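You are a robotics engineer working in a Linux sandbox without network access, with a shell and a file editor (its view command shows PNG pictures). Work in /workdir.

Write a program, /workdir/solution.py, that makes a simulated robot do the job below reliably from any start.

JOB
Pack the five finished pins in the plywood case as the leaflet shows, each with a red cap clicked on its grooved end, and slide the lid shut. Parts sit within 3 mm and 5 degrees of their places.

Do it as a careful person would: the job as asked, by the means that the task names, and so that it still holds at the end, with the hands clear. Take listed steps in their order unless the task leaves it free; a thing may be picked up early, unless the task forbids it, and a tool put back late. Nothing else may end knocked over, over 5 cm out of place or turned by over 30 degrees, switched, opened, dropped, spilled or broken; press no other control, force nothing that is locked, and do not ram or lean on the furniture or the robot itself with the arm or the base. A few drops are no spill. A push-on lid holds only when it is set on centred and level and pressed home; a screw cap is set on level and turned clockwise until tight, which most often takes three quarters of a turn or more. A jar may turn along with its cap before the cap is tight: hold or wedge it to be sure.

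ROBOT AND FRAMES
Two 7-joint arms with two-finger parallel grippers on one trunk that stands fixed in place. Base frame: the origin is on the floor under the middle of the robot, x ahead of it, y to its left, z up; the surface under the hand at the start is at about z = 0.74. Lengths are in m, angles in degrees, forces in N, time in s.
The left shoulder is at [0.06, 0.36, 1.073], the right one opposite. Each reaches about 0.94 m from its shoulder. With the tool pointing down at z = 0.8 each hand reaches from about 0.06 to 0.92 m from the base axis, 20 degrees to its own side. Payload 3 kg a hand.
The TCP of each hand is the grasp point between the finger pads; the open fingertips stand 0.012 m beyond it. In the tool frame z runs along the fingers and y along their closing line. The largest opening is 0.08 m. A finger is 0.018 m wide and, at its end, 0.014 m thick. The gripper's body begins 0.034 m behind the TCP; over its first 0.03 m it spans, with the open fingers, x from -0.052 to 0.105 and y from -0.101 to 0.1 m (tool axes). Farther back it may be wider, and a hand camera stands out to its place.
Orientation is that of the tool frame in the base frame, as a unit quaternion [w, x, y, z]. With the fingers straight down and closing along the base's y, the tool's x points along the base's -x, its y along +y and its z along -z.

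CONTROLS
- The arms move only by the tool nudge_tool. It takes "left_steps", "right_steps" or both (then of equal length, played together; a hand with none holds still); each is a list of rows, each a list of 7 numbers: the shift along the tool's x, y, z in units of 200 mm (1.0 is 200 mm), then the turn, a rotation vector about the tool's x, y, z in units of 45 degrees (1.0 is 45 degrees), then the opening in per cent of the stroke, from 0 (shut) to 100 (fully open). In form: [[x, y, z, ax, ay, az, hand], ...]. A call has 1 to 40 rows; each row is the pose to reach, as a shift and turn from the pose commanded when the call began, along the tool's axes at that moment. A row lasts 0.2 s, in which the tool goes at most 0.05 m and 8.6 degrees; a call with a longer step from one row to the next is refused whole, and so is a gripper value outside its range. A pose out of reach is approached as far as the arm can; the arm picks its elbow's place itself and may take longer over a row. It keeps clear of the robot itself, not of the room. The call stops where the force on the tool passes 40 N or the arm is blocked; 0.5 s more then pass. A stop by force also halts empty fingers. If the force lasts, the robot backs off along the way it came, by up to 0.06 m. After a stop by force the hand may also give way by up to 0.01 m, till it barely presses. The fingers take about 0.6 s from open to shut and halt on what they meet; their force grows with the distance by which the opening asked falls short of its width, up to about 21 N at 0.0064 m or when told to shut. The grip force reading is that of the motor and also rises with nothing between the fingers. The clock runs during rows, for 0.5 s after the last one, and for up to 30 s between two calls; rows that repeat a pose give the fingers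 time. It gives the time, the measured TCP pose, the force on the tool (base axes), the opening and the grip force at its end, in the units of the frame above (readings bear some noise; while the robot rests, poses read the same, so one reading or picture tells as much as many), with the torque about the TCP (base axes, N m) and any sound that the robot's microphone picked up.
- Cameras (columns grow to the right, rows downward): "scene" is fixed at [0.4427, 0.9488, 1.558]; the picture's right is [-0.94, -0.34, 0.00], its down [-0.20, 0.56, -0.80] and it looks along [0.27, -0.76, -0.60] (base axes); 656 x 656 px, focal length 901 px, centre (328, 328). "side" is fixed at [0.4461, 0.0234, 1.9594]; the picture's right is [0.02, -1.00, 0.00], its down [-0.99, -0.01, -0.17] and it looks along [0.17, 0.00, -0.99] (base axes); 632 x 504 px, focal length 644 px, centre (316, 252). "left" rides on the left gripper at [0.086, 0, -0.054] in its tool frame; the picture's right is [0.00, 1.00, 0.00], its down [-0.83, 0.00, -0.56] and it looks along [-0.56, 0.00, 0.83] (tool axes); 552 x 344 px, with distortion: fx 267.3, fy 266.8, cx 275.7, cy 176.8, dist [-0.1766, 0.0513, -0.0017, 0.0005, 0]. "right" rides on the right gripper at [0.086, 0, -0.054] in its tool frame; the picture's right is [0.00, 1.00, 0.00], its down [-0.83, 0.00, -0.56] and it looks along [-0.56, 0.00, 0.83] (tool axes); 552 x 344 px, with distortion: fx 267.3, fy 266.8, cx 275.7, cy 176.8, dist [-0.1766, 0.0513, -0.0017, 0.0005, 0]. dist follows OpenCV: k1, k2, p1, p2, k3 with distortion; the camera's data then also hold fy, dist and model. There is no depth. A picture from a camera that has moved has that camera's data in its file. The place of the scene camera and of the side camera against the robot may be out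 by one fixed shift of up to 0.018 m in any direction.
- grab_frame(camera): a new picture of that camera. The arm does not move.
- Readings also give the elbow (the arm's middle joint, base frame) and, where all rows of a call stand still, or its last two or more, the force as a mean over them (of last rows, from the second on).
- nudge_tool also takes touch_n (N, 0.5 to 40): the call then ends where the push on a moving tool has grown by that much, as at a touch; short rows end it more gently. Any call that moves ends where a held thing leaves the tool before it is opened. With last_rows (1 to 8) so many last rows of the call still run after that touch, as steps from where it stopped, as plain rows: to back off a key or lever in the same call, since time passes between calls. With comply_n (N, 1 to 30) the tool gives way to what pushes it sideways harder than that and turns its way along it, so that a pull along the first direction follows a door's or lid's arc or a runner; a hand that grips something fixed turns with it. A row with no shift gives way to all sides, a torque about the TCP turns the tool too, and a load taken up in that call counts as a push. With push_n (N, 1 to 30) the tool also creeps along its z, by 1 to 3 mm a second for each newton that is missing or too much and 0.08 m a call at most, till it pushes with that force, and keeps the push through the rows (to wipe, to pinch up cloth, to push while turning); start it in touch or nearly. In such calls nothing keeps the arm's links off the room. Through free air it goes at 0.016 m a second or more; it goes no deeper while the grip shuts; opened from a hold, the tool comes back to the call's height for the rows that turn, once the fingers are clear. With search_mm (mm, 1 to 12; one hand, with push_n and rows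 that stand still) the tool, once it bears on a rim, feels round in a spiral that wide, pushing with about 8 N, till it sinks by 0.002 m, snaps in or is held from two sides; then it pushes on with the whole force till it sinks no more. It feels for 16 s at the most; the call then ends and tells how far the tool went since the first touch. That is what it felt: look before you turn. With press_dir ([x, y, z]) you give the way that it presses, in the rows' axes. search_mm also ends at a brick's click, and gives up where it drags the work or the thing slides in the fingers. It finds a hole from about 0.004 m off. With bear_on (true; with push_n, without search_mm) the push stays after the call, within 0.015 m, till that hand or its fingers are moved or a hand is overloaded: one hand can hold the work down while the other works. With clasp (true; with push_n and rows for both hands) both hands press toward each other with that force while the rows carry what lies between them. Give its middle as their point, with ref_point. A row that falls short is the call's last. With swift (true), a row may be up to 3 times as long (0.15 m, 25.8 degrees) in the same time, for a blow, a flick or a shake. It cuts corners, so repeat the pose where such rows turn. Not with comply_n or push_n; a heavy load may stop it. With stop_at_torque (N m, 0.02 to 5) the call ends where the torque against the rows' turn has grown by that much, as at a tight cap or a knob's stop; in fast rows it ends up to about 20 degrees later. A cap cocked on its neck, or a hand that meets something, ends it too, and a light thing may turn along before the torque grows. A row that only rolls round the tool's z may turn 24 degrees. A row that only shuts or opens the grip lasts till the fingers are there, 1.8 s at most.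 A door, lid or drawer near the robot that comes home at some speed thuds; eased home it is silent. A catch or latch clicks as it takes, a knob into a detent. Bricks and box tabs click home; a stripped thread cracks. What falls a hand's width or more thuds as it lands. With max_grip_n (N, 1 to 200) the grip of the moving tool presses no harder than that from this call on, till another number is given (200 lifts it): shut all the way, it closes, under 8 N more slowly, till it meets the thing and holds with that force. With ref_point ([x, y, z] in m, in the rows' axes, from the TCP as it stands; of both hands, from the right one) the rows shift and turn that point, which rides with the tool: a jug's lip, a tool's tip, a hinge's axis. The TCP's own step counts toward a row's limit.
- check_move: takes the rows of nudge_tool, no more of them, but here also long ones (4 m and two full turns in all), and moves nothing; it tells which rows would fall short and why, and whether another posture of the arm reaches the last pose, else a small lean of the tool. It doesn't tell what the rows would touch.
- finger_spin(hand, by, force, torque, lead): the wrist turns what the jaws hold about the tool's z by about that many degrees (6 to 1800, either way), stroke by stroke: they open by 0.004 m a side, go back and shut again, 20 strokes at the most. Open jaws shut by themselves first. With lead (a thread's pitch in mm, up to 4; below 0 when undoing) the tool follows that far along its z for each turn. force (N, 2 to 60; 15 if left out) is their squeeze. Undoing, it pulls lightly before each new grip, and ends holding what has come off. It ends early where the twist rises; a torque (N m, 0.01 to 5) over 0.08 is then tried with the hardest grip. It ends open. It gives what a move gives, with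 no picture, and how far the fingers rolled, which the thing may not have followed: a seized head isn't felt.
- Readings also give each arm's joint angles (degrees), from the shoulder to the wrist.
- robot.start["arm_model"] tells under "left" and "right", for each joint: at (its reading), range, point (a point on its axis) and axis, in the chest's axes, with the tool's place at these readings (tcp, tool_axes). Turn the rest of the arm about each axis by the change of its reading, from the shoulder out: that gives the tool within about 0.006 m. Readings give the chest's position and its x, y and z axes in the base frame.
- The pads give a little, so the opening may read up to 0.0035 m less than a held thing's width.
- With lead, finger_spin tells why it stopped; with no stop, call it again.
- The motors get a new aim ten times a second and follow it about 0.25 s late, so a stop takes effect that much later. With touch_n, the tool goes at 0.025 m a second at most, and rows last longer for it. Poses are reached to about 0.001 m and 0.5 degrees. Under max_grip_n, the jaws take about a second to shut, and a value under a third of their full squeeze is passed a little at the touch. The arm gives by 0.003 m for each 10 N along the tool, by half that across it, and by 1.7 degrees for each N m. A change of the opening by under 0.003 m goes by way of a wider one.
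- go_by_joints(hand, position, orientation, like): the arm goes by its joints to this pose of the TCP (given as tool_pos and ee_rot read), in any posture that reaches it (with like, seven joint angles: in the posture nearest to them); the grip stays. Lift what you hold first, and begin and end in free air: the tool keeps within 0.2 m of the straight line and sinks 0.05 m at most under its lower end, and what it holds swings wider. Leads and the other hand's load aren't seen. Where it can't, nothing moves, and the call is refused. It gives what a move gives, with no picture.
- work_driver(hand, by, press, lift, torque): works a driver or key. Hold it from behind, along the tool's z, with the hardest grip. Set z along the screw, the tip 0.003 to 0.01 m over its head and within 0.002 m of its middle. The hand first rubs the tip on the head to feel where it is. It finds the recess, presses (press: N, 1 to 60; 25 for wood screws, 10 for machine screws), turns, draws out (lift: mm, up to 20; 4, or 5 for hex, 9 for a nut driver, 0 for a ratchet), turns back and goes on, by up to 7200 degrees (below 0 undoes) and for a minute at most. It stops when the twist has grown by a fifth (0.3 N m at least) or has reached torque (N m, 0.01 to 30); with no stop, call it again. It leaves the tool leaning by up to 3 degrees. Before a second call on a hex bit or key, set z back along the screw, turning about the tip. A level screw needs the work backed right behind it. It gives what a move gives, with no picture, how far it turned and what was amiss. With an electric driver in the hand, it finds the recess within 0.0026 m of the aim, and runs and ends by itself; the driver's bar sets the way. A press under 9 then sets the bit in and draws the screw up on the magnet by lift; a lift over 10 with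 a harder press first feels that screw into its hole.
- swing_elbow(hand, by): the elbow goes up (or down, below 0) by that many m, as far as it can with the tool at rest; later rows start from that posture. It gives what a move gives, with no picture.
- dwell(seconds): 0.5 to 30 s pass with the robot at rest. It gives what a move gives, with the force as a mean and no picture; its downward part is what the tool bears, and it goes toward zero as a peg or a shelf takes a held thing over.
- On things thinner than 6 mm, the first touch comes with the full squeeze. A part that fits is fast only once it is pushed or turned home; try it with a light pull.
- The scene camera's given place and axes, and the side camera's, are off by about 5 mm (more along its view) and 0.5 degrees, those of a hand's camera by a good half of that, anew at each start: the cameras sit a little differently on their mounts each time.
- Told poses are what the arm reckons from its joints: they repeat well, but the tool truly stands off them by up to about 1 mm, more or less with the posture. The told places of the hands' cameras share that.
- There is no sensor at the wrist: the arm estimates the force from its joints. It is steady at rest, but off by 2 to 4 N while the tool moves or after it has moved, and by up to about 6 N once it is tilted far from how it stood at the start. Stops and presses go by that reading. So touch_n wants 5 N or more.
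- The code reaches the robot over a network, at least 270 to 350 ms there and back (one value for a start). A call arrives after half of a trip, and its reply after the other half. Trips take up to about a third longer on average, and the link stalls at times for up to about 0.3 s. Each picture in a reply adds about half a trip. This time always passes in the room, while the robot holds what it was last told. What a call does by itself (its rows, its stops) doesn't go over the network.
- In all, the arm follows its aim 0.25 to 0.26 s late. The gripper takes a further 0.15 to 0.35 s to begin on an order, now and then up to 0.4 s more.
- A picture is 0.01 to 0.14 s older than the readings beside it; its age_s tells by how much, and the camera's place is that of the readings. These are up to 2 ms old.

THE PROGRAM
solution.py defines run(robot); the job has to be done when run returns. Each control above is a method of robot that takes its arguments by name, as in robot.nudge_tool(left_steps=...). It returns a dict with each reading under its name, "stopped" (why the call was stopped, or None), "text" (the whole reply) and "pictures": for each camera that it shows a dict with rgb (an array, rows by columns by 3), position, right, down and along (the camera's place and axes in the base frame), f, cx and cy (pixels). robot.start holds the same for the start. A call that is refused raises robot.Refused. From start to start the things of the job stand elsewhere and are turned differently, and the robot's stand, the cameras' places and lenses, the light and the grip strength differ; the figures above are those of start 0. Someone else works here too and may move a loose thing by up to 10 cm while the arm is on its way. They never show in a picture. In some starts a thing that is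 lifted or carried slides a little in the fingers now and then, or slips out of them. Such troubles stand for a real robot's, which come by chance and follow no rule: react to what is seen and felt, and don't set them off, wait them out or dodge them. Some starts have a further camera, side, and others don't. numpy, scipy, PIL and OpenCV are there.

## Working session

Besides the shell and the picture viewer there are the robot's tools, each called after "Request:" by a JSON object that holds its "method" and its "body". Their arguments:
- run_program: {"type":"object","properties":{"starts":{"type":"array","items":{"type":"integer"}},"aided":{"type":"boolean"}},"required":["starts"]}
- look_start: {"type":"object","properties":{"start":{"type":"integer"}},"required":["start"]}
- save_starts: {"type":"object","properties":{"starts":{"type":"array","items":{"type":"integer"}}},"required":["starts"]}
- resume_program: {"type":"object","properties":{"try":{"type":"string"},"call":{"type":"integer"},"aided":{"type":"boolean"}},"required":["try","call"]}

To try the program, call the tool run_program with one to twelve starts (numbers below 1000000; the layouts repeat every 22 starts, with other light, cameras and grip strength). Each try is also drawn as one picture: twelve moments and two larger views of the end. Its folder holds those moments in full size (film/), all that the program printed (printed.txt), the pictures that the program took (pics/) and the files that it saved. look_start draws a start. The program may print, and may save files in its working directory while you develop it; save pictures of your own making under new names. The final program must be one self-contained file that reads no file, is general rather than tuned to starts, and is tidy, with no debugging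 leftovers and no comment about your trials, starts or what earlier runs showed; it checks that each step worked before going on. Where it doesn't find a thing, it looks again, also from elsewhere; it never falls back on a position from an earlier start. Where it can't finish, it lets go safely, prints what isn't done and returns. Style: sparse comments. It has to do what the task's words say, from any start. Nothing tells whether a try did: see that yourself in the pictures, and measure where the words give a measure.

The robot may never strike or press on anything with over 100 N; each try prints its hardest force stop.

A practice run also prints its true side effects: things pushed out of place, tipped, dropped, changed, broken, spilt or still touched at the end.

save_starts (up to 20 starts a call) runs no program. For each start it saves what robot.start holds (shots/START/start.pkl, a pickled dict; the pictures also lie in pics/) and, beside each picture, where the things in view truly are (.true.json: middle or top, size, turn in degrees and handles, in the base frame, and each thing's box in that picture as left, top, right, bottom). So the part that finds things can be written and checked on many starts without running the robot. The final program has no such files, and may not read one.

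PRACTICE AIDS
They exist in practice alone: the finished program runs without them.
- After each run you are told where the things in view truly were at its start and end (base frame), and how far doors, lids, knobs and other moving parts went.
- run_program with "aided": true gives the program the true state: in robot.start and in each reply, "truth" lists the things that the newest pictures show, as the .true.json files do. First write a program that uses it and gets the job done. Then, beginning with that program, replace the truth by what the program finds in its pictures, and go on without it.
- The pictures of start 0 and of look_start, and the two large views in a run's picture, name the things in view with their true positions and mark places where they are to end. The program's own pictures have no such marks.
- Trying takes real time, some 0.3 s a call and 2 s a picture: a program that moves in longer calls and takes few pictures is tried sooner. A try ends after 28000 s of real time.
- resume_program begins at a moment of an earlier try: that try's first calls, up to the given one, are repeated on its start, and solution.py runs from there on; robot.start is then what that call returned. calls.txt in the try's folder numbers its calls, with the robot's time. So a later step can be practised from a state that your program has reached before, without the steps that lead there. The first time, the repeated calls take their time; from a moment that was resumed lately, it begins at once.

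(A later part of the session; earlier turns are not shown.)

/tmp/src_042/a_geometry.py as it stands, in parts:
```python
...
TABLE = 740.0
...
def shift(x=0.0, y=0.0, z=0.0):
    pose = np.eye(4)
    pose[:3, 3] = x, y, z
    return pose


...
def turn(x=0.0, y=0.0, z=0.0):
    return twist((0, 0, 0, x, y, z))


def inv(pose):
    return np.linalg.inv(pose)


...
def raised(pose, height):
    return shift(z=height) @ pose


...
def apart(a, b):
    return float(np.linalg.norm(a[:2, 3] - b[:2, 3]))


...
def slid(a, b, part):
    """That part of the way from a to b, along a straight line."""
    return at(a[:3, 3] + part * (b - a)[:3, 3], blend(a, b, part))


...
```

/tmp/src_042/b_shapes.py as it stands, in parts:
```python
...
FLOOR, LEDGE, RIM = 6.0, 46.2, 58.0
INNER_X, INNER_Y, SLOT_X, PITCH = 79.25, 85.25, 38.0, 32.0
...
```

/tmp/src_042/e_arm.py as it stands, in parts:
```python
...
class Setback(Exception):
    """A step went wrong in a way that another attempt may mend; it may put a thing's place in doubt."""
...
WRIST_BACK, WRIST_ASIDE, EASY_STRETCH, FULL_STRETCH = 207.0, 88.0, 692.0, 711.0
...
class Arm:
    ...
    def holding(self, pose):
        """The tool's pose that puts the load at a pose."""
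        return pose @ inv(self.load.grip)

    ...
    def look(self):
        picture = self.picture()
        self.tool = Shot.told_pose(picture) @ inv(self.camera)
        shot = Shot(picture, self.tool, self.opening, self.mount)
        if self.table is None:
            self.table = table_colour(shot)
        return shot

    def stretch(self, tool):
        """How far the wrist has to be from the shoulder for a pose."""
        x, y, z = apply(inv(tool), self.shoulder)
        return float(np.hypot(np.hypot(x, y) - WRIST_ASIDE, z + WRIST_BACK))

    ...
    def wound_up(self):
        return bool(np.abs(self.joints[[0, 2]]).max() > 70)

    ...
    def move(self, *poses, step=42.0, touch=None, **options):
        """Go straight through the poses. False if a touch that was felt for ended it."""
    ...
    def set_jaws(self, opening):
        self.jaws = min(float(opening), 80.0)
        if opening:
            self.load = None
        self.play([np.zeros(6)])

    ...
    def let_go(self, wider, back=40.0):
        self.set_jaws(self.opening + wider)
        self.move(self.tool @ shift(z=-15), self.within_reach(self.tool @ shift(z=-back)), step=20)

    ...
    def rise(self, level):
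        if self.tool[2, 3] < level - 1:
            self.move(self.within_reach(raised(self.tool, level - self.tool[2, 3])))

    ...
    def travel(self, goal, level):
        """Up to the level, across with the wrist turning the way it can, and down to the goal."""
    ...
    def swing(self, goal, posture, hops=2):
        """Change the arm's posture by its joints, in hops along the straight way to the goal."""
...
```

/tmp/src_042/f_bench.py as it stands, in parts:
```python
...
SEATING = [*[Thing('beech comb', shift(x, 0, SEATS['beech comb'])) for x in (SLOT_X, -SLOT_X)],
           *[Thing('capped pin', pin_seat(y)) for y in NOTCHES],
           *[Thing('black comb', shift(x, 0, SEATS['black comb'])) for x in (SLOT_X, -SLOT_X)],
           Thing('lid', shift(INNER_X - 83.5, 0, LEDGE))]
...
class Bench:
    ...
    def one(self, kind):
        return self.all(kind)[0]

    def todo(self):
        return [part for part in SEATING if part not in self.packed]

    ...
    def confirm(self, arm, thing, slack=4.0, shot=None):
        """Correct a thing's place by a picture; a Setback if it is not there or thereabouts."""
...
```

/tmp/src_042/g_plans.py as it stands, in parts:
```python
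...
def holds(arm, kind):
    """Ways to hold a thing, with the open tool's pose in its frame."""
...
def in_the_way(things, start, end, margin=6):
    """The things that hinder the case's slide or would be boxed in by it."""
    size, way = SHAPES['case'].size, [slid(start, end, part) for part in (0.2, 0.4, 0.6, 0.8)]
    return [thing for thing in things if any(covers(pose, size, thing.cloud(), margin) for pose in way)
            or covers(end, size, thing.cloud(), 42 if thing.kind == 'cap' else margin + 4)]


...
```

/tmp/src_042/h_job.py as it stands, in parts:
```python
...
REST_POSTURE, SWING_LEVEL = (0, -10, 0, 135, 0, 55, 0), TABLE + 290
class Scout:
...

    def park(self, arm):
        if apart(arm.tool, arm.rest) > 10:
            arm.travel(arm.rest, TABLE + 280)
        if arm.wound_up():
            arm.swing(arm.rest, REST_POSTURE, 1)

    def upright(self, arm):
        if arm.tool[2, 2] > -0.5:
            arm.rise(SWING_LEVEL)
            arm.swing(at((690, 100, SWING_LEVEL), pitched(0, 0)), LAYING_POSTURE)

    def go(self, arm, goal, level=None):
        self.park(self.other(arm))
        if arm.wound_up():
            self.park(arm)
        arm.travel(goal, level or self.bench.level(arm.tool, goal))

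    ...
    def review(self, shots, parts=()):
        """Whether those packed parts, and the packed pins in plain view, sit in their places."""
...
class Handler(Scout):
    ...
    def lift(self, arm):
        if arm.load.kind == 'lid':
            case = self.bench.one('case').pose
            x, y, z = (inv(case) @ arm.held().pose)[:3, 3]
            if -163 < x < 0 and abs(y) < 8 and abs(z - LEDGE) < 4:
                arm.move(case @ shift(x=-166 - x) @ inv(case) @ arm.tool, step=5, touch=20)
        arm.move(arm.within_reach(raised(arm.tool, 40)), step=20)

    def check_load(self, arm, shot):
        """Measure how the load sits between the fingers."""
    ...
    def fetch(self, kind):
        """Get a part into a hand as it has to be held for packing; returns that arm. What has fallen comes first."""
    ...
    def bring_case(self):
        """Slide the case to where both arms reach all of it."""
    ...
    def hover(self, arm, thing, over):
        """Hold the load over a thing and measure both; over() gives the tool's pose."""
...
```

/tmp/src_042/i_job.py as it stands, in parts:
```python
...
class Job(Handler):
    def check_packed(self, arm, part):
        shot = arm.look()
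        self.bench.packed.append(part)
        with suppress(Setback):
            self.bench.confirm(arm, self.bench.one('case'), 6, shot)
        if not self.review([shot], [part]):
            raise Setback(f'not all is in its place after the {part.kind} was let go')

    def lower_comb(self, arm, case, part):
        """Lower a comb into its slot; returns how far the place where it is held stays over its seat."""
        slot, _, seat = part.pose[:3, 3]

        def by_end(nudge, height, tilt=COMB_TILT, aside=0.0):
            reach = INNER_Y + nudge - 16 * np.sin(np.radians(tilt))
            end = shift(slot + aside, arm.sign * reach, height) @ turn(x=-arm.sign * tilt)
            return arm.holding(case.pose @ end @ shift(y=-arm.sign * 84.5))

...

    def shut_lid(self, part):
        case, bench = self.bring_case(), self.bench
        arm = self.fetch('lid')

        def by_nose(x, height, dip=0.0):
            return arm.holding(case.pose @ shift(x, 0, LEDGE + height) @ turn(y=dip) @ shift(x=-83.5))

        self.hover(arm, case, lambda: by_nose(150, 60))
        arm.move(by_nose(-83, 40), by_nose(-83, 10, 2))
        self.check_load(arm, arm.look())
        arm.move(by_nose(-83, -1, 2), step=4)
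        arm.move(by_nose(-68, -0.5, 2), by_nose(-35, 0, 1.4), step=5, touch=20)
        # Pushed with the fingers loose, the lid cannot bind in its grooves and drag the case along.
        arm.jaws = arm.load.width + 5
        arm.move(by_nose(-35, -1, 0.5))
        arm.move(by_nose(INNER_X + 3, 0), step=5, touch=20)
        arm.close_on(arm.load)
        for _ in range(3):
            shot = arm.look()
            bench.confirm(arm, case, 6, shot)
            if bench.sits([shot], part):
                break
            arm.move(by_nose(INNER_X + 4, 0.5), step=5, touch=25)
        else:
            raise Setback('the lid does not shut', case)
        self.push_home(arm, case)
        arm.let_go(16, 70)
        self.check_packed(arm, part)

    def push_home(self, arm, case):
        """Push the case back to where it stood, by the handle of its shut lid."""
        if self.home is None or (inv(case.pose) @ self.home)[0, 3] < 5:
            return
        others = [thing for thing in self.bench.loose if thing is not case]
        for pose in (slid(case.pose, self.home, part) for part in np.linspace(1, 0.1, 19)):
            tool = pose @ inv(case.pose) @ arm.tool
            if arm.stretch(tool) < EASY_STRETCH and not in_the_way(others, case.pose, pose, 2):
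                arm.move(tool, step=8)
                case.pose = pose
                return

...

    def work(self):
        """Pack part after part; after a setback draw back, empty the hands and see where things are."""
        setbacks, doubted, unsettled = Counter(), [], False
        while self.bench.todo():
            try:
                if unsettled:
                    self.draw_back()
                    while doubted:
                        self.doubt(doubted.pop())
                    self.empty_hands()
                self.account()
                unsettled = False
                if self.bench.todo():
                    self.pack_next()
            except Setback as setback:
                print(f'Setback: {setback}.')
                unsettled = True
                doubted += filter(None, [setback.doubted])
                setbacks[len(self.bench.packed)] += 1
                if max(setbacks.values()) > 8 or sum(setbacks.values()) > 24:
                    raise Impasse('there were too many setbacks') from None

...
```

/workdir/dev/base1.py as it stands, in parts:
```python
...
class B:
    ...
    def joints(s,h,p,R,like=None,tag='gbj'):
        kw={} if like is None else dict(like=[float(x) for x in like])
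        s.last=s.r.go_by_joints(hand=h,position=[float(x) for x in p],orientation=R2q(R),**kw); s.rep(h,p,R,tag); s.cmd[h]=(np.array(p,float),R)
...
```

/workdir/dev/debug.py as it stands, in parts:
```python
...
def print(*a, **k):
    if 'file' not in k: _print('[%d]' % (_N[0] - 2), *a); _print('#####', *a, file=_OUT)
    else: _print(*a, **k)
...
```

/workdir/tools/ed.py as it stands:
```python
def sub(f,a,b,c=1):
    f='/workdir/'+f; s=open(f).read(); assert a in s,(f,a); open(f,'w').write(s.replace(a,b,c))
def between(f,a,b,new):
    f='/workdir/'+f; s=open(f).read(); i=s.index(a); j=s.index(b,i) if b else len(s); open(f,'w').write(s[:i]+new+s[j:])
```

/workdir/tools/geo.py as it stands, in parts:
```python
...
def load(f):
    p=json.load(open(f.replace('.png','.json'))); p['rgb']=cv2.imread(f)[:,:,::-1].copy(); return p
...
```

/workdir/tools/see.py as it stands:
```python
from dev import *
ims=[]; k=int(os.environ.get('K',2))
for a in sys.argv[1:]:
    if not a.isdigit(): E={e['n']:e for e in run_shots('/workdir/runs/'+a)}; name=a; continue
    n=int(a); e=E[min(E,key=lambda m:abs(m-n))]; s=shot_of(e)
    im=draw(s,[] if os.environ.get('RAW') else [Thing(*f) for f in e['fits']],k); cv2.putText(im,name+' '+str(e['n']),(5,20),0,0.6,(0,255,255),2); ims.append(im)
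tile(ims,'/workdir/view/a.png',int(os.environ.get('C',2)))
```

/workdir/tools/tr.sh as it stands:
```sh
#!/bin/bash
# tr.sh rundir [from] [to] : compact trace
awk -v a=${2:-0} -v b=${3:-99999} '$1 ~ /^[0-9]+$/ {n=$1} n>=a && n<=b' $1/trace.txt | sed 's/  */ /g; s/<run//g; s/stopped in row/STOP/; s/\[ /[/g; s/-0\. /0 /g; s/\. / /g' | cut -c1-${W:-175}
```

```bash
cd /workdir; cat src/g_plans.py
```

```text
# ---------------------------------------------------------------- plans

Hold = namedtuple('Hold', 'cost tool opening load')
Grasp = namedtuple('Grasp', 'merit arm thing hold')
HOOK_DEPTH, HOOK_GAP, SKEW_PULL = 6.5, 2.5, 32.0
PIN_GRIP = shift(z=7) @ turn(y=90) @ shift(z=-82)
BY_END, AWKWARD = 1.5 * PITCH, 40.0


def across(arm, x, y, z):
    """The tool pointing down, closing along x, with its camera on the arm's own side."""
    return shift(x, y, z) @ turn(z=-90 * arm.sign) @ DOWN


def comb_load(arm, kind, offset=PITCH / 2, side=0):
    shape = SHAPES[kind]
    width, height = shape.size[[2, 0] if side % 180 else [0, 2]]
    grip = inv(shape.middle @ turn(y=side) @ across(arm, 0, offset * arm.sign, height / 2 + 2))
    return Load(kind, grip, width, not side and offset != BY_END, bool(side) and offset == BY_END)


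def leaned(load, lean):
    """The load with the hand leaning along it, about the lower edge of the fingertips."""
    edge, slight = shift(9.5 * np.sign(lean), 0, 12), abs(lean) < 15
    return Load(load.kind, edge @ turn(y=lean) @ inv(edge) @ load.grip, load.width, load.handy and slight, load.pass_on and slight)


def holds(arm, kind):
    """Ways to hold a thing, with the open tool's pose in its frame."""
    if kind == 'cap':
        for yaw, side, opening in product(range(-180, 180, 15), (0, 12, -12, *range(30, 331, 15)), (38, 27)):
            tool = shift(z=9) @ turn(z=yaw) @ turn(y=side) @ DOWN @ shift(z=-8)
            cost = abs(yaw + 15) / 60 + abs(side) / 3 if side < 15 else 15 + side / 5
            yield Hold(cost + 2 * (opening < 30), tool, opening, Load(kind, inv(tool), 17.0, side < 15 and arm.sign > 0))
    elif kind == 'capped pin':
        for flip, slide, lean in product((0, 180), (0, 7, 14, -14, 28, -28, 42), (0, 12, -12, -30, -42)):
            load = leaned(Load(kind, turn(z=flip) @ shift(x=slide) @ PIN_GRIP, 12.0, not flip and 0 <= slide <= 14), lean)
            for roll, opening in product((0, 9, -9, 18, -18, 30, -30), (34, 24, 19)):
                cost = 10 * (not load.handy) + abs(slide - 5) / 5 + abs(lean) / 5 + abs(roll) / 6 + (34 - opening) / 5
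                yield Hold(cost, turn(z=roll) @ inv(load.grip), opening, load)
    elif kind in SEATS:
        for side, offset, lean in product((0, 90, -90, 180), (PITCH / 2, BY_END, -PITCH / 2), (0, -30, -42)):
            load = leaned(comb_load(arm, kind, offset, side), lean)
            cost = AWKWARD - lean / 5 if lean else 15 + 15 * (offset != BY_END) if side else 5 * (offset < 0) + 16 * (offset == BY_END)
            for flip, roll, wider in product((0, 180), (0, 4, -4, 8, -8), (20, 9)):
                tool = turn(z=flip) @ inv(load.grip) @ moved(ORIGIN, (0, 0, 0, roll, 0, 0), shift(z=8))
                yield Hold(cost + abs(roll) / 3 + 2 * (wider < 10), tool, load.width + wider, load)
    else:
        x, z, opening, width = {'case': (-83.6, 48, 32, 8.75), 'lid': (HANDLE_X, 20, 40, 16.0)}[kind]
        yield Hold(0, across(arm, x, 0, z), opening, Load(kind, inv(across(arm, x, 0, z)), width))


@lru_cache(None)
def ranked_holds(arm, kind):
    return sorted(holds(arm, kind), key=lambda hold: hold.cost)


def best_grasp(arm, thing, obstacles, shunned=()):
    """The roomiest grasp in reach, or None. Tool poses that have failed are shunned."""
    best = None
    for hold in ranked_holds(arm, thing.kind):
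        if best and 10 - hold.cost <= best.merit:
            break
        tool = thing.pose @ hold.tool
        if abs(tool[2, 1]) > 0.5 or not arm.reaches(tool) or over_table(tool, hold.opening) < 0.5:
            continue
        room = min(clearance(tool @ shift(z=-back), hold.opening, obstacles) for back in (0, 20))
        merit = min(room, 10) - hold.cost - 6 * sum(np.all(gaps(tool, pose) < 8) for pose in shunned)
        if room > 1 and (not best or merit > best.merit):
            best = Grasp(merit, arm, thing, hold)
    return best


def pin_release(y):
    """Where a pin is let go. By the walls the hand leans inward, and the pin rolls down the notch."""
    outer = np.sign(y) * (abs(y) > 1.5 * PITCH)
    return shift(0, -3.5 * outer, 2 + 2 * abs(outer)) @ pin_seat(y) @ turn(z=18 * outer)


def work_tools(left, right):
    """The poses, in the case's frame, that ask most of each arm."""
    return ([(left, pin_release(y) @ inv(PIN_GRIP)) for y in NOTCHES[:4]]
            + [(arm, shift(SLOT_X, 0, SEATS[kind]) @ inv(comb_load(arm, kind).grip))
               for arm, kind in ((left, 'black comb'), (right, 'beech comb'))])


def workable(bench, tools, pose, slack=0.0):
    if abs(heading(pose)) > 25 + slack or any(arm.stretch(pose @ tool) > EASY_STRETCH - 4 + slack for arm, tool in tools):
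        return False
    pins = np.concatenate([np.zeros((0, 3))] + [pin.cloud() for pin in bench.pins()])
    return all(clearance(pose @ tool, 16, pins) >= 14 - slack for _, tool in tools)


def in_the_way(things, start, end, margin=6):
    """The things that hinder the case's slide or would be boxed in by it."""
    size, way = SHAPES['case'].size, [slid(start, end, part) for part in (0.2, 0.4, 0.6, 0.8)]
    return [thing for thing in things if any(covers(pose, size, thing.cloud(), margin) for pose in way)
            or covers(end, size, thing.cloud(), 42 if thing.kind == 'cap' else margin + 4)]


def work_place(bench, tools):
    """Where both arms reach all of the case, and the things that have to make way."""
    case, best = bench.one('case'), (1e4, None, None)
    others = [thing for thing in bench.loose if thing is not case]
    places = [on_table(*place) for place in product(range(630, 731, 10), range(-120, 61, 10), range(-24, 25, 6))]
    efforts = [np.abs(untwist(inv(pose) @ case.pose)) @ [0.25, 0.5, 0, 0, 0, 1.5] for pose in places]
    for effort, pose in sorted(zip(efforts, places), key=lambda pair: pair[0]):
        if effort < best[0] and workable(bench, tools, pose):
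            blockers = in_the_way(others, case.pose, pose)
            cost = effort + sum({'block': 1e4, 'lid': 200}.get(thing.kind, 60) for thing in blockers)
            best = min(best, (cost, pose, blockers), key=lambda plan: plan[0])
    if best[1] is None:
        raise Setback('there is no room for the case within reach')
    return best[1:]


def attitudes(load):
    """Orientations of the tool for putting a load down, with their costs: level, and right side up if it can."""
    for azimuth, pitch in product(range(-180, 180, 15), (0, 12, -12, 30, 42, 54)):
        tool = pitched(azimuth, pitch)
        pose = tool @ load.grip
        if load.kind == 'cap':
            cost = 20 * np.degrees(np.arccos(pose[2, 2].clip(-1, 1))) + (0 if pitch < 15 else abs(azimuth - 30))
        elif load.kind == 'capped pin':
            cost = 900 * abs(pose[2, 2]) + 90 * abs(pose[1, 2])
        else:
            cost = 900 * abs(pose[2, 1]) + (abs(heading(pose)) if load.kind == 'lid' else 60 * abs(pose[0, 1]))
        yield cost + abs(pitch), tool


def free_spot(bench, arm, case_goal):
    """The tool's pose that leaves its load out of the case's way, where it can be taken again."""
    load, obstacles = arm.load, np.r_[bench.cloud(), Thing('case', case_goal).cloud()]
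    taken = cKDTree(obstacles[:, :2])
    spots = grid(range(560, 831, 15), range(-60 if load.kind == 'cap' else -480, 481, 15)).reshape(-1, 2)
    plans = [(cost + np.linalg.norm(spot - arm.tool[:2, 3]) + 12 * max(0.0, 45 - room), spot, tool)
             for cost, tool in sorted(attitudes(load), key=lambda pair: pair[0])[:24]
             for spot, room in zip(spots, taken.query(spots)[0]) if room > 22]
    for margin, (_, spot, tool) in product((30, 15), sorted(plans, key=lambda plan: plan[0])):
        part = Thing(load.kind, tool @ load.grip)
        tool = shift(*spot - part.middle()[:2, 3], TABLE - part.lowest()) @ tool
        tool = raised(tool, max(0.0, 1 - over_table(tool, load.width + 10)))
        part.pose = tool @ load.grip
        if (part.cloud()[:, 0].min() > 545 and taken.query(part.cloud()[:, :2])[0].min() > margin
                and (tool[2, 2] < -0.7 or spot[0] < 610) and arm.reaches(tool, EASY_STRETCH)
                and not in_the_way([part], bench.one('case').pose, case_goal) and clearance(tool, 38, obstacles) > 5):
            return tool
    raise Setback(f'there is no room for the {load.kind}')


def meeting(giver, taker):
    """The two tools' poses and the taker's load for passing a comb on, a quarter turn nearer to a hold from the top."""
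    kind, plans = giver.load.kind, []
    for yaw, side, flip in product((0, 180), (0, 90, -90), (0, 180)):
        giving = turn(x=-45 * giver.sign) @ turn(z=yaw) @ DOWN
        giving = shift(*np.array([580, 0, TABLE + 190]) - (giving @ giver.load.grip)[:3, 3]) @ giving
        load = comb_load(taker, kind, BY_END, side)
        taking = giving @ giver.load.grip @ turn(z=flip) @ inv(load.grip)
        if taking[2, 2] < -0.5 and taking[1, 2] * giver.sign > 0.5 and apart(giving, taking) > BY_END:
            plans.append((abs(side), giving, taking, load))
    return min(plans, key=lambda plan: plan[0])[1:]


def footing(bar):
    """The frame on the table under a comb or a lying pin, with y along it."""
    along = bar.pose[:, 2 if bar.kind == 'capped pin' else 1]
    return on_table(*bar.middle()[:2, 3], bearing(along) % 180 - 90)


def hook(bar, along, skew, pitch, gap=0.0):
    """Open fingers swung forward, their tips behind a bar's top edge; with a skew, only the farther one."""
    back, _, top = apply(inv(footing(bar)), bar.cloud()).max(0) if bar.kind in SEATS else (5, 0, 11)
    edge = footing(bar) @ shift(back + gap, along, top)
    return edge @ pitched(skew, pitch) @ shift(9, -40 * np.sign(skew), HOOK_DEPTH / np.cos(np.radians(pitch)) - 12)


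def best_hook(arm, bar, obstacles):
    """The easiest hook, or None. At a pitch over 42 degrees the wrist would come down on things."""
    spots = (-12, 12, -48, 48) if bar.kind == 'beech comb' else (0, -12, 12, -28, 28, -48, 48)
    ways = [*product((0, -16, 16, -28, 28), [0], (30, 36, 42)), *product(spots, (-20, 20, -28, 28, -36, 36), (36, 42))]
    plans = []
    for along, skew, pitch in ways:
        tool = hook(bar, along, skew, pitch, HOOK_GAP)
        if arm.stretch(tool) <= FULL_STRETCH and arm.inward(tool) < 27 and clearance(tool, 80, obstacles) > 0.5:
            strain = max(0.0, arm.stretch(tool) - EASY_STRETCH) ** 2 / 8 + max(0.0, arm.inward(tool) - 10)
            plans.append((strain + abs(along) * (0.7 if skew else 0.15) + abs(skew) / 3 + pitch / 10, along, skew, pitch))
    return min(plans)[1:] if plans else None


def dragged(bar, move):
    """A bar after a move that is given in its footing."""
    return Thing(bar.kind, footing(bar) @ move @ inv(footing(bar)) @ bar.pose)


def rake_goal(arm, bar, along, obstacles):
    """The move that brings a bar to a near place on the robot's side where it can be grasped; or None."""
    foot, best = footing(bar), (-np.inf, None)
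    for x, y, yaw in product(range(10, 161, 5), (0, -20, 20), (0, -8, 8, -16, 16)):
        cost = x / 15 + abs(y) / 20 + abs(yaw) / 10
        if max(abs(y), abs(yaw)) > x / 3 or 10 - cost < best[0]:
            continue
        move = inv(foot) @ shift(-x, y) @ foot @ turn(z=yaw)
        there = dragged(bar, move)
        if covers(foot @ move, (12, 169), obstacles, 4) or clearance(hook(there, along, 0, 30), 80, obstacles) <= 3:
            continue
        grasp = best_grasp(arm, Thing(bar.kind, shift(x=4) @ there.pose), obstacles)
        if grasp and grasp.merit - cost > best[0] and best_grasp(arm, there, obstacles):
            best = (grasp.merit - cost, move)
    return best[1]


def rake_plan(arm, bar, bench):
    """The hook for a bar on the table and the move that the bar will make; or None."""
    hooked = bar.kind not in ('cap', 'lid') and bar.lowest() < TABLE + 3 and best_hook(arm, bar, bench.cloud())
    if not hooked:
        return None
    along, skew, _ = hooked
    share = SKEW_PULL / (1 + (along / 45) ** 2)
    move = shift(x=-share) @ turn(z=np.degrees(share * along / 45 ** 2)) if skew else rake_goal(arm, bar, along, bench.cloud(bar))
    return None if move is None else (*hooked, move)


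def presses(thing):
    """Poses of the shut fingers that bear on top of a thing, the most upright first."""
    along, cloud = thing.pose[:3, 2 if thing.kind == 'capped pin' else 1], thing.cloud()
    for pitch, offset in product((0, 15, 30, 42), [0] if thing.kind == 'cap' else (16, -16, 48, -48)):
        point = thing.middle()[:3, 3] + offset * along
        distances = np.linalg.norm(cloud[:, :2] - point[:2], axis=1)
        point[2] = cloud[distances < distances.min() + 6, 2].max()
        for azimuth in range(0, 360, 15):
            yield at(point, pitched(azimuth, pitch)) @ shift(x=9 * (pitch > 0), z=-12)


def free_run(thing, way, others):
    """How far a thing can slide that way before it meets another or nears the table's edge."""
    steps, sky = np.arange(0, 241, 5), np.array([0, 0, 1e5])
    points = thing.cloud() + [0, 0, 3] + steps[:, None, None] * way
    points = points.reshape(-1, 3)
    under = np.any([other.shape.hides(apply(inv(other.pose), points), sky @ other.pose[:3, :3]) for other in others], axis=0)
    hindered = (under | ~over_the_table(points, -30)).reshape(len(steps), -1).sum(1)
    return steps[np.argmax(np.r_[hindered[1:] > np.minimum.accumulate(hindered)[:-1], True])]


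def drag_plan(arms, thing, bench):
    """The arm, its pose on the thing and the shortest slide after which the thing can be grasped; or None."""
    obstacles, others, slides = bench.cloud(thing), bench.around(thing), []
    starts = [(arm, tool) for tool in presses(thing) for arm in arms
              if arm.reaches(tool, FULL_STRETCH - 4) and clearance(tool, 0, obstacles) > 1.5]
    rolls = thing.shape.turned and abs(thing.pose[2, 2]) < 0.9
    for angle in bearing(thing.pose[:, 2]) + np.array([0, 180, 15, -15, 165, 195]) if rolls else range(0, 360, 15):
        way = turn(z=angle)[:3, 0]
        slides += [(length, way) for length in range(15, free_run(thing, way, others) - 4, 15)]
    for length, way in sorted(slides, key=lambda slide: slide[0]) if starts else ():
        places = [Thing(thing.kind, shift(*(length - back) * way) @ thing.pose) for back in (0, 8)]
        if any(all(best_grasp(arm, place, obstacles) for place in places) for arm in arms):
            for arm, tool in starts:
                stations = [shift(*part * length * way) @ tool for part in np.linspace(1, 0, length // 15, endpoint=False)]
                if all(arm.reaches(pose, FULL_STRETCH - 4) and clearance(pose, 0, obstacles) > 1.5 for pose in stations):
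                    return arm, tool, length * way
    return None
```

```bash
cd /workdir; ./py - <<'EOF'
from ed import *
import inspect, ed
print(inspect.getsource(ed))
EOF
W=200 tools/tr.sh runs/042_start236 106 135; echo; W=200 tools/tr.sh runs/042_start241 266 292
```

```text
def sub(f,a,b,c=1):
    f='/workdir/'+f; s=open(f).read(); assert a in s,(f,a); open(f,'w').write(s.replace(a,b,c))
def between(f,a,b,new):
    f='/workdir/'+f; s=open(f).read(); i=s.index(a); j=s.index(b,i) if b else len(s); open(f,'w').write(s[:i]+new+s[j:])

106 237.1 l grasp<take<tackle [584.6 154 44.5] yaw -0.1 [0.3 0 ] w 38.2 F [0.6 0.7 -0.4] q 19 31 2 123 -3 26 24 
107 239.1 l grasp<take<tackle [585.1 154 17.2] yaw -0.1 [-0.1 -0.3] w 38.2 F [0.4 -1.7 -2 ] q 19 35 2 122 -3 23 23 
108 240.5 l set_jaws<close_on<grasp [585.1 153.9 17.1] yaw -0.1 [-0.2 -0.3] w 16.6 F [0.4 -1.1 -2.3] q 19 35 2 122 -3 23 23 
109 242.1 l lift<take<tackle [585 154 56.8] yaw -0.1 [-0.2 -0.3] w 16.6 F [1.2 -1 -2.4] q 19 29 2 124 -3 27 23 
110 245.3 l travel<go<hover [715.4 308.7 198.9] yaw -21.6 [0 0.6] w 16.6 F [-0.8 -0.2 -1.5] q 4 27 1 101 0 53 -17 
111 LOOK l hover<cap_pin<pack_pin drift [-0.2 0.6 0.2]
 fit check_load<hover<cap_pin cap [715.7 309.2 182.1 0 0.5 -21.6] d [-0.1 0.1 -0.4 0 0 0 ] 0.97 
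 fit confirm<hover<cap_pin block [709.7 263.3 0 0 0 -6.8] d [0.6 0.2 0 0 0 0 ] 0.94 
 fit cap_pin<pack_pin pin [715 307.9 8 -0.4 -0.7 -6.8] d [-0.1 -0.1 0 -0.4 -0.8 0 ] 0.78 
112 247.4 l cap_pin<pack_pin [712.2 308.4 179.8] yaw -21.6 [0 -0.2] w 16.6 F [1.4 -1 -0.2] q 4 28 1 103 0 49 -17 
113 248.8 l settle<cap_pin<pack_pin [713.1 308.9 179.7] yaw -22.1 [0 -0.2] w 16.6 F [1.3 -0.6 -0.3] q 4 28 1 103 0 49 -17 
114 250.2 l settle<cap_pin<pack_pin [713.1 308.9 179.7] yaw -22.1 [0 -0.2] w 16.6 F [1.2 -0.7 -0.4] q 4 28 1 103 0 49 -17 
115 251.6 l settle<cap_pin<pack_pin [712.7 309.8 179.7] yaw -21.6 [0 0.6] w 16.6 F [1.8 -1.3 -1.8] q 4 28 1 102 0 50 -17 
116 253.0 l settle<cap_pin<pack_pin [713.4 308.9 179.6] yaw -21.6 [0 -0.2] w 16.6 F [1.6 0.3 -1.8] q 4 28 1 103 0 49 -17 
117 254.7 l cap_pin<pack_pin [714 309.7 171.3] yaw -21.9 [-0.2 -0.3] w 16.4 F [-1.6 -0.5 -2.3] q 4 29 1 103 0 48 -17 STOP 5 (left hand): the force on the tool changed by as much as was asked; the comm
##### Setback: the cap did not click.
118 256.5 l lift<draw_back [713.4 309 211.8] yaw -21.9 [0.3 -0.1] w 16.4 F [0.8 -2.8 -2.8] q 4 25 1 101 -1 53 -17 
119 257.9 l rise<draw_back [713.5 309 225.1] yaw -21.9 [-0.1 0.1] w 16.4 F [0.5 -1 -2.7] q 4 25 1 101 0 55 -17 
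120 260.7 l travel<go<put_down [635.2 315.8 36.5] yaw -0.1 [0.2 -0.1] w 16.4 F [0.6 0.5 -1.8] q 6 34 -1 120 1 26 4 
121 263.0 l put_down<empty_hands [635.2 314.6 17.3] yaw -0.1 [0 -0.1] w 16.4 F [-1.4 -1.5 -0.9] q 6 36 -1 119 2 24 3 STOP 6 (left hand): the force on the tool changed by as much as was asked; the comm
122 264.4 l set_jaws<let_go<put_down [635.2 314.6 17.3] yaw -0.1 [0 -0.1] w 26.4 F [-1.7 -1.6 -1.2] q 6 36 -1 119 2 24 3 
123 266.2 l let_go<put_down<empty_hands [635 314.7 57.1] yaw -0.1 [0 -0.2] w 26.4 F [0.2 -0.5 -4.1] q 6 31 -1 121 1 28 4 
 SNAP 123 capped pin 3
124 269.6 l travel<go<grasp [614.7 195.6 67.3] yaw -14.8 [-0.2 0.1] w 38.4 F [0.6 -0.9 -2.5] q 13 30 4 120 -3 30 4 
125 LOOK l confirm<grasp<take drift [0.2 0.4 0 ]
 fit confirm<grasp<take cap [615.6 195.7 0 0 0 0 ] d [1 0.2 0 0 0 0 ] 0.99 
126 271.5 l grasp<take<tackle [616.3 195.3 45 ] yaw -14.8 [-0.2 0.1] w 38.4 F [0.2 -0.3 -2.2] q 13 33 3 119 -3 28 4 
127 273.5 l grasp<take<tackle [615.8 195.8 17.2] yaw -15.1 [0.1 -0.1] w 38.4 F [-1.2 -0.1 -2 ] q 13 37 3 118 -4 25 4 
128 275.1 l set_jaws<close_on<grasp [615.7 195.8 17.2] yaw -15.1 [0.1 -0.1] w 16.3 F [-1 -0.4 -2.1] q 13 37 3 118 -4 25 4 
129 276.7 l lift<take<tackle [615.4 195.3 57.2] yaw -15.1 [0.1 -0.1] w 16.4 F [-0.1 -1.3 -3.5] q 13 31 3 120 -4 29 4 
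130 279.7 l travel<go<hover [715.7 308.2 198.6] yaw -22.1 [0.1 -0.1] w 16.4 F [-0.7 -0.6 -1.7] q 3 27 2 101 -1 52 -17 
131 LOOK l hover<cap_pin<pack_pin drift [0.2 0.5 0.1]
 fit check_load<hover<cap_pin cap [715.4 308.9 182.6 0.2 -0.2 -7.1] d [0.4 0 -1.1 0 0 0 ] 0.94 
 fit confirm<hover<cap_pin block [709.4 263.4 0 0 0 -6.8] d [-0.3 0.1 0 0 0 0 ] 0.94 
 fit cap_pin<pack_pin pin [714.8 308.1 8 0.1 0.3 -6.8] d [0 0 0 0 0.3 0 ] 0.80 
132 281.9 l cap_pin<pack_pin [715 307.2 179.4] yaw -21.6 [-0.2 0.3] w 16.4 F [-1 0.5 -1.6] q 3 28 2 102 -1 50 -17 
133 283.3 l settle<cap_pin<pack_pin [715.7 307.8 178.4] yaw -22.1 [0.2 -0.2] w 16.4 F [-1.3 0.7 -1.8] q 3 29 2 102 -1 50 -17 
134 284.6 l settle<cap_pin<pack_pin [716.6 307 179.6] yaw -21.6 [-0.2 0.2] w 16.4 F [-1.2 0.2 -2.9] q 3 29 2 101 -1 50 -17 
135 286.0 l settle<cap_pin<pack_pin [716 307.5 178.8] yaw -22.1 [0.1 -0.1] w 16.4 F [-1 -0.3 -1.7] q 3 28 2 102 -1 50 -17 

266 578.5 l set_jaws<let_go<pack_comb [704.2 -32 48.9] yaw -84.0 [-7.6 -0.9] w 19.1 F [-0.5 1 1.4] q 22 57 11 76 -4 44 -53 
267 580.5 l let_go<pack_comb [702.3 -21.3 102.2] yaw -84.6 [-8.3 -0.8] w 19.1 F [-0.3 -0.3 1.3] q 20 50 12 80 -3 46 -55 
268 584.8 l pack_comb [686.7 -56.3 135 ] yaw 6.0 [0.1 0.2] w 19.1 F [0.2 0.5 -0.8] q 38 50 -6 72 6 59 37 
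269 LOOK l check_packed<pack_comb drift [0 0.3 -0.1]
 fit confirm<check_packed<pack_comb case [668 -53.1 0 0 0 6.7] d [0.4 4.7 0 0 0 0.7] 0.93 
 fit offset<sits<review capped pin [583.9 2.1 26.5 -124 -7.1 -123.7] d [-0.1 -0.4 -1.2 -0.1 -0.1 0 ] 0.95 
 fit offset<sits<review capped pin [597.7 -125.4 26.5 -124.1 -7 -123.8] d [-0.1 0 -2.2 -0.2 -0.1 0 ] 0.88 
 fit offset<sits<review capped pin [587.3 -29.7 26.4 -124.1 -7 -123.8] d [-0.2 -0.4 -1.5 -0.2 -0.1 0 ] 0.88 
 fit offset<sits<review capped pin [594.8 -93.5 26.5 -124.1 -7.1 -123.8] d [-0.2 -0.2 -1.4 -0.1 -0.2 0 ] 0.90 
 fit offset<sits<review capped pin [591.1 -61.5 26.5 -124.1 -7.1 -123.8] d [-0.2 -0.3 -1.4 -0.2 -0.2 0 ] 0.93 
 fit offset<sits<review black comb [705.8 -48.6 27.2 -0.4 0.2 6.7] d [0.1 0.2 0.2 -0.3 0.2 0 ] 0.88 
 SNAP 269 black comb 8
270 592.4 l travel<go<rake [819 108.9 121.9] yaw -148.7 [-5.8 -32.6] w 80.0 F [-3 0.7 0.8] q 8 50 10 86 -40 14 -100 
271 595.0 l travel<go<rake [855.7 153.7 90.5] yaw -191.4 [-8.1 -41.1] w 80.0 F [-1.7 0.8 1.2] q 4 60 8 77 -57 4 -131 
272 LOOK l rake<tackle<fetch drift [-1.9 -1.2 -0.7]
273 LOOK l confirm<rake<tackle drift [0.1 0 -0.1]
 fit confirm<rake<tackle black comb [890.4 155.8 0 0 0 -11.4] d [-0.6 0 0 0 0 0 ] 0.79 
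274 598.8 l rake<tackle<fetch [905 151.9 47.6] yaw -191.3 [-8.5 -41.1] w 80.0 F [-2.1 2.1 0.2] q 1 77 18 53 -50 12 -147 
275 600.9 l rake<tackle<fetch [903.9 152.1 32.7] yaw -191.3 [-8.4 -41.5] w 80.0 F [-2 1.4 1.5] q 2 80 18 51 -50 11 -146 STOP 5 (left hand): the force on the tool changed by as much as was asked; the c
##### Setback: the fingers met something behind the black comb.
276 601.9 l set_jaws<let_go<draw_back [904 152.3 32.7] yaw -191.3 [-8.5 -41.5] w 80.0 F [-2 1.2 1.3] q 2 80 18 51 -50 11 -146 
277 603.6 l let_go<draw_back [884 157 54.9] yaw -191.2 [-8.4 -41.2] w 80.0 F [-2.6 1.6 0.3] q 2 70 13 64 -54 7 -139 
278 605.8 l rise<draw_back [884 156.7 224.8] yaw -191.3 [-8.5 -41.1] w 80.0 F [-1.7 0.8 1 ] q -6 51 25 76 -48 18 -147 
 SNAP 278 hunt black comb
279 611.5 l travel<go<look_round [809.3 155.8 260.4] yaw -34.0 [-0.6 -7.7] w 80.0 F [-0.9 -0.4 0.5] q 10 42 8 68 -8 62 -15 
280 613.9 l travel<go<look_round [792.4 155.2 259.7] yaw 0.0 [0 -0.1] w 80.0 F [0.3 0.6 0.7] q 13 45 4 62 -3 73 17 
281 LOOK l look_round<hunt<account drift [0.1 0.4 -0.1]
282 618.1 l travel<go<look_round [821.9 213.6 260.1] yaw -74.9 [0.3 0 ] w 80.0 F [0 0.8 0.8] q 4 51 14 53 -11 78 -60 
283 LOOK l look_round<hunt<account drift [0.2 -1.2 0 ]
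284 622.6 l travel<go<look_round [800.6 205.8 259.6] yaw -149.8 [-0.1 0 ] w 80.0 F [0.9 1.1 0.1] q -4 46 26 64 -19 74 -130 
285 LOOK l look_round<hunt<account drift [-1.4 -1.4 0.4]
 fit confirm<look_round<hunt block [741.6 243.7 0 0 0 -14.5] d [-0.3 -0.6 0 0 0 0.1] 0.98 
 STRAY black comb [890.4 155.8 770 ] found 8s
 fit hunt<account black comb [925.3 233.3 0 0 0 -11.5] d [0 0 0 0 0 0.] 0.98 
286 634.9 l travel<go<look_round [821.8 231.3 135 ] yaw -0.2 [-0.3 0.2] w 80.0 F [0.2 -0.3 0.6] q 10 55 0 62 0 63 9 
287 LOOK l look_round<hunt<account drift [-0.2 0.3 0.1]
288 639.1 l travel<go<look_round [842.5 262.1 135.3] yaw -74.9 [0.1 -0.1] w 80.0 F [-0.8 1 0.5] q 1 61 11 53 -11 67 -64 
289 LOOK l look_round<hunt<account drift [0 -1.3 0.3]
290 643.5 l travel<go<look_round [834.1 254.2 135.4] yaw -149.6 [-0.1 -0.1] w 80.0 F [-0.4 1 0.7] q -5 60 22 58 -21 66 -134 
291 LOOK l look_round<hunt<account drift [-1.3 -1.3 0.4]
 fit confirm<look_round<hunt block [741.5 243.2 0 0 0 -14.6] d [0 -0.5 0 0 0 0 ] 0.97 
 fit offset<sits<claim black comb [630.2 -57 33.3 3 0.2 6.7] d [0 0 6.3 3 0 0 ] 0.44 
 STRAY black comb [925.3 233.3 770 ] found 12s
 fit hunt<account black comb [925.3 233.2 0 0 0 -11.5] d [0 0 0 0 0 -0.] 0.94 
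 SNAP 291 black comb 8
292 653.8 l travel<go<rake [881.8 270.4 90.7] yaw -163.6 [11.3 -40.4] w 80.0 F [-2.6 1.8 -0.8] q 8 58 -5 75 -55 13 -107 
```

```bash
cd /workdir; ./py - <<'EOF'
from ed import *
between('src/i_job.py', "    def check_packed(self, arm, part):", "    def lower_comb(", '''    def check_packed(self, arm, part):
        shot, bench = arm.look(), self.bench
        if part not in bench.packed:
            bench.packed.append(part)
        with suppress(Setback):
            bench.confirm(arm, bench.one('case'), 6, shot)
        if not self.review([shot], [part]):
            raise Setback(f'not all is in its place after the {part.kind} was let go', bench.one('case'))

''')
between('src/i_job.py', "    def shut_lid(self, part):", "    def work(self):", '''    def shut_lid(self, part):
        case, arm = self.bring_case(), self.fetch('lid')

        def by_nose(x, height, dip=0.0):
            return arm.holding(case.pose @ shift(x, 0, LEDGE + height) @ turn(y=dip) @ shift(x=-83.5))

        self.hover(arm, case, lambda: by_nose(150, 60))
        arm.move(by_nose(-83, 40), by_nose(-83, 10, 2))
        self.check_load(arm, arm.look())
        arm.move(by_nose(-83, -1, 2), step=4)
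        arm.move(by_nose(-68, -0.5, 2), by_nose(-35, 0, 1.4), step=5, touch=20)
        # Pushed with the fingers loose, the lid cannot bind in its grooves. Once it is shut, the case gives way.
        arm.jaws = arm.load.width + 5
        arm.move(by_nose(-35, -1, 0.5))
        arm.move(by_nose(INNER_X + 8, 0), step=5, touch=20)
        case.pose = case.pose @ shift(x=5)
        arm.let_go(11, 70)
        self.check_packed(arm, part)

    def push_home(self):
        """Push the case back toward where it stood, by the handle of its shut lid."""
        arm, case, lid = self.right, self.bench.one('case'), SEATING[-1]
        hold, others = next(holds(arm, 'lid')), [thing for thing in self.bench.loose if thing is not case]
        handle, home, self.home = lid.pose @ hold.tool, self.home, None
        for place in (slid(case.pose, home, share) for share in np.linspace(1, 0.1, 19)):
            if arm.stretch(place @ handle) < EASY_STRETCH and not in_the_way(others, case.pose, place, 2):
                break
        else:
            return
        if (inv(case.pose) @ place)[0, 3] < 5:
            return
        arm.jaws = hold.opening
        self.go(arm, raised(case.pose @ handle, 28))
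        if not arm.move(case.pose @ handle, step=5, touch=10):
            raise Setback("the fingers met something by the lid's handle")
        arm.set_jaws(0)
        arm.move(place @ handle, step=8)
        case.pose = place
        arm.let_go(16, 70)
        self.check_packed(arm, lid)

    def pack_next(self):
        part = self.bench.todo()[0]
        {'capped pin': self.pack_pin, 'lid': self.shut_lid}.get(part.kind, self.pack_comb)(part)

''')
sub('src/i_job.py', "        while self.bench.todo():\n            try:", "        while self.bench.todo() or self.home is not None:\n            try:")
sub('src/i_job.py', "                    self.pack_next()\n", "                    self.pack_next()\n                elif self.home is not None:\n                    self.push_home()\n")
sub('src/h_job.py', "if -163 < x < 0 and", "if -163 < x < 15 and")
between('src/h_job.py', "    def park(self, arm):", "    def upright(", '''    def park(self, arm):
        if apart(arm.tool, arm.rest) > 10 and not arm.wound_up():
            arm.travel(arm.rest, TABLE + 280)
        if arm.wound_up():
            arm.rise(SWING_LEVEL)
            arm.swing(arm.rest, REST_POSTURE, 1 + (apart(arm.tool, arm.rest) > 50))

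''')
sub('src/e_arm.py', "np.abs(self.joints[[0, 2]]).max() > 70", "np.abs(self.joints[[0, 2]]).max() > 55")
EOF
sed -n '/def work/,$p' src/i_job.py; W=200 tools/tr.sh runs/042_start238 270 300 | grep -v "sits<review capped" | cut -c1-170
```

```text
    def work(self):
        """Pack part after part; after a setback draw back, empty the hands and see where things are."""
        setbacks, doubted, unsettled = Counter(), [], False
        while self.bench.todo() or self.home is not None:
            try:
                if unsettled:
                    self.draw_back()
                    while doubted:
                        self.doubt(doubted.pop())
                    self.empty_hands()
                self.account()
                unsettled = False
                if self.bench.todo():
                    self.pack_next()
                elif self.home is not None:
                    self.push_home()
            except Setback as setback:
                print(f'Setback: {setback}.')
                unsettled = True
                doubted += filter(None, [setback.doubted])
                setbacks[len(self.bench.packed)] += 1
                if max(setbacks.values()) > 8 or sum(setbacks.values()) > 24:
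                    raise Impasse('there were too many setbacks') from None

    def finish(self):
        for step in (self.draw_back, self.empty_hands, self.draw_back):
            with suppress(Setback):
                step()


def run(robot):
    job = Job(robot)
    try:
        job.work()
    except Impasse as reason:
        left = Counter(part.kind for part in job.bench.todo())
        print(f'Not done, as {reason}. Still to go in: ' + ', '.join(f'{count} x {kind}' for kind, count in left.items()) + '.')
    job.finish()
270 601.1 l rise<upright<draw_pin [751.8 129.5 290.1] yaw -219.9 [-57.8 -68.7] w 10.9 F [2.5 0.6 -6.6] q -37 40 57 109 139 35 0 
271 605.6 l swing<upright<draw_pin [720.9 115 289.7] yaw -36.3 [-66.8 -3 ] w 10.9 F [2.5 1.7 -4.6] q -24 34 39 99 58 55 -65 
272 609.7 l swing<upright<draw_pin [689.7 100 290.2] yaw -179.9 [-0.2 -0.1] w 10.9 F [0 -0.2 -2 ] q -10 31 40 89 -21 68 -146 
273 612.4 l travel<go<hover [684.3 -32.2 99.9] yaw -191.0 [0.3 0.3] w 10.9 F [0.8 0 -3.1] q 8 56 34 76 -33 58 -143 
274 LOOK l hover<pack_pin drift [-0.5 -2.3 0.1]
 fit check_load<hover<pack_pin capped pin [603.7 -15.3 93.9 122.8 -12.1 120.4] d [0.2 1.2 0.5 -0.2 -0.7 0 ] 0.85 
 fit confirm<hover<pack_pin case [678.8 -31.7 0 0 0 -11.1] d [0.1 0.1 0 0 0 0 ] 0.90 
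275 618.0 l pack_pin [684.8 -33.9 74.2] yaw -191.1 [-0.3 -0.8] w 10.9 F [2.9 0.9 -2.8] q 9 58 32 76 -34 55 -142 
276 619.5 l settle<pack_pin [684.5 -31.8 74.1] yaw -191.1 [0.3 -0.9] w 10.9 F [2.2 0.1 -1.4] q 9 58 32 77 -34 55 -142 
277 622.0 l pack_pin [684.7 -32.7 37.4] yaw -190.9 [0.2 -0.7] w 10.9 F [1.1 -3.6 0.9] q 10 62 31 75 -35 53 -142 
278 623.6 l set_jaws<let_go<pack_pin [684.3 -31.2 35.8] yaw -191.0 [-0.2 -0.8] w 14.8 F [2.5 0.2 -2.2] q 10 62 31 75 -35 52 -142 
279 625.8 l let_go<pack_pin [684 -31.6 100.8] yaw -191.0 [-0.2 -0.8] w 14.8 F [2.4 -0.1 -2.5] q 8 55 33 78 -33 56 -143 
280 LOOK l check_packed<pack_pin drift [-0.5 -2.2 0.1]
 fit confirm<check_packed<pack_pin case [678.6 -30.9 0 0 0 -11 ] d [-0.3 0.7 0 0 0 0.1] 0.85 
##### Setback: not all is in its place after the capped pin was let go.
281 629.0 l set_jaws<let_go<draw_back [684.1 -31.6 100.8] yaw -191.0 [-0.2 -0.8] w 14.8 F [2.3 -1 -1.5] q 8 55 33 78 -33 56 -143 
282 630.7 l let_go<draw_back [682.8 -32.1 130.9] yaw -191.0 [-0.2 -0.8] w 14.8 F [2.9 -0.7 -3.6] q 8 52 34 78 -32 59 -143 
283 632.7 l rise<draw_back [683 -32.1 225.5] yaw -191.0 [-0.2 -0.8] w 14.8 F [2.7 -1.4 -1.7] q 6 46 37 76 -28 67 -145 
 SNAP 283 hunt capped pin
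284 638.6 l travel<park<go [532.7 388.4 305.5] yaw -34.2 [-0.2 -0.2] w 14.8 F [1.4 -2.3 -3.3] q -22 -12 18 135 4 56 -41 
285 641.1 l travel<park<go [499.9 479.9 310.2] yaw 0.0 [0.3 0.1] w 14.8 F [0.1 1.1 -1.8] q -33 -15 17 138 5 57 -19 
286 645.1 r travel<go<look_round [621.7 -30.5 260.7] yaw -0.1 [0.1 0.1] w 80.0 F [-0.6 0.6 -0.4] q 27 22 3 100 -1 59 31 
287 LOOK r look_round<hunt<account drift [-0.1 -0.4 -0.1]
288 649.6 r travel<go<look_round [665.2 -85.7 259.9] yaw 74.9 [-0.1 0.2] w 80.0 F [-0.6 -0.5 0.7] q 14 24 12 96 -6 60 -47 
289 LOOK r look_round<hunt<account drift [-0.2 0 -0.7]
290 654.0 r travel<go<look_round [728.1 -60.2 259.7] yaw 150.2 [-0.1 -0.1] w 80.0 F [-0.1 0.6 0.7] q 10 39 20 74 -14 69 -119 
291 LOOK r look_round<hunt<account drift [0 -0.2 -0.6]
 fit confirm<look_round<hunt lid [643.2 -258.7 0 0 0 0.2] d [2.2 -0.5 0 0 0 -0.2] 0.90 
 fit confirm<look_round<hunt case [679.1 -31.6 0 0 0 -11.2] d [0.6 -0.6 0 0 0 -0.2] 0.91 
 STRAY capped pin [679.1 -31 770 ] found 5s
 fit hunt<account capped pin [603.9 -16.5 29.6 122.8 -11.8 120.3] d [0 0 0 0 0 0.] 0.73 
292 665.2 r travel<go<look_round [648.7 -31.7 133.9] yaw 0.2 [0.2 -0.2] w 80.0 F [-0.4 0.3 1.4] q 32 35 -4 98 3 46 27 
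293 LOOK r look_round<hunt<account drift [-0.1 0.1 -0.3]
294 669.5 r travel<go<look_round [671.2 -59.1 135.3] yaw 75.0 [-0.5 -0.1] w 80.0 F [-0.5 0.3 2.1] q 18 37 10 96 -8 48 -44 
295 LOOK r look_round<hunt<account drift [-0.1 -0.2 -0.3]
296 674.0 r travel<go<look_round [705.2 -46.2 134.5] yaw 150.1 [0.4 0.1] w 80.0 F [-0.2 -0.2 1.6] q 8 45 23 84 -20 54 -114 
297 LOOK r look_round<hunt<account drift [-0.1 -0.2 -0.3]
 fit confirm<look_round<hunt lid [643.4 -259 0 0 0 0.2] d [0.3 -0.4 0 0 0 0 ] 1.00 
 fit confirm<look_round<hunt case [679.1 -31.1 0 0 0 -11.2] d [-0.1 0.5 0 0 0 0 ] 0.90 
 fit offset<sits<claim capped pin [604.3 -16.5 27.2 121.5 -11.9 121.4] d [0.7 0.1 -0.2 0 0 0 ] 0.77 
 SNAP 297 black comb 7
298 683.7 r travel<park<go [498.9 -478.8 312.4] yaw 0.0 [-0.7 0 ] w 80.0 F [0.2 1.7 0.2] q -20 -15 4 138 1 57 -16 
299 687.6 l travel<go<grasp [836.1 244.3 69.7] yaw -85.9 [0.4 -4 ] w 32.0 F [1.8 0.1 -2.2] q -5 64 23 61 -26 56 -67 
300 LOOK l confirm<grasp<take drift [1 -1.1 0 ]
 fit confirm<grasp<take black comb [840.8 227.5 0 0 0 4 ] d [0.2 -0.6 0 0 0 0.2] 0.94 
```

```bash
cd /workdir; W=200 tools/tr.sh runs/042_start238 280 280 | cut -c1-170; RAW=1 K=1 C=2 ./py tools/see.py 042_start238 280 293 295 297
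```

```text
280 LOOK l check_packed<pack_pin drift [-0.5 -2.2 0.1]
 fit confirm<check_packed<pack_pin case [678.6 -30.9 0 0 0 -11 ] d [-0.3 0.7 0 0 0 0.1] 0.85 
 fit offset<sits<review capped pin [615.2 48.5 26.5 121.2 -11.9 121.6] d [0.3 -1.6 -1.4 -0.2 0.2 0 ] 0.87 
 fit offset<sits<review capped pin [591.5 -78 27.1 121.7 -11.9 121.1] d [0.2 -0.9 -0.5 -0.2 -0.3 0 ] 0.88 
 fit offset<sits<review capped pin [609.7 14.3 26.5 121.7 -11.2 121.8] d [0.1 0.1 -0.2 0.4 0.1 0 ] 0.68 
 fit offset<sits<review capped pin [596.6 -46.6 26.1 121.2 -11.7 121.7] d [-0.1 -1 -1.4 0 0.2 0 ] 0.87 
 fit offset<sits<review capped pin [603.6 -17.5 26.7 121.9 -11.2 121.7] d [0 0.5 -0.2 0.5 -0.1 0 ] 0.60 
##### Setback: not all is in its place after the capped pin was let go.
```

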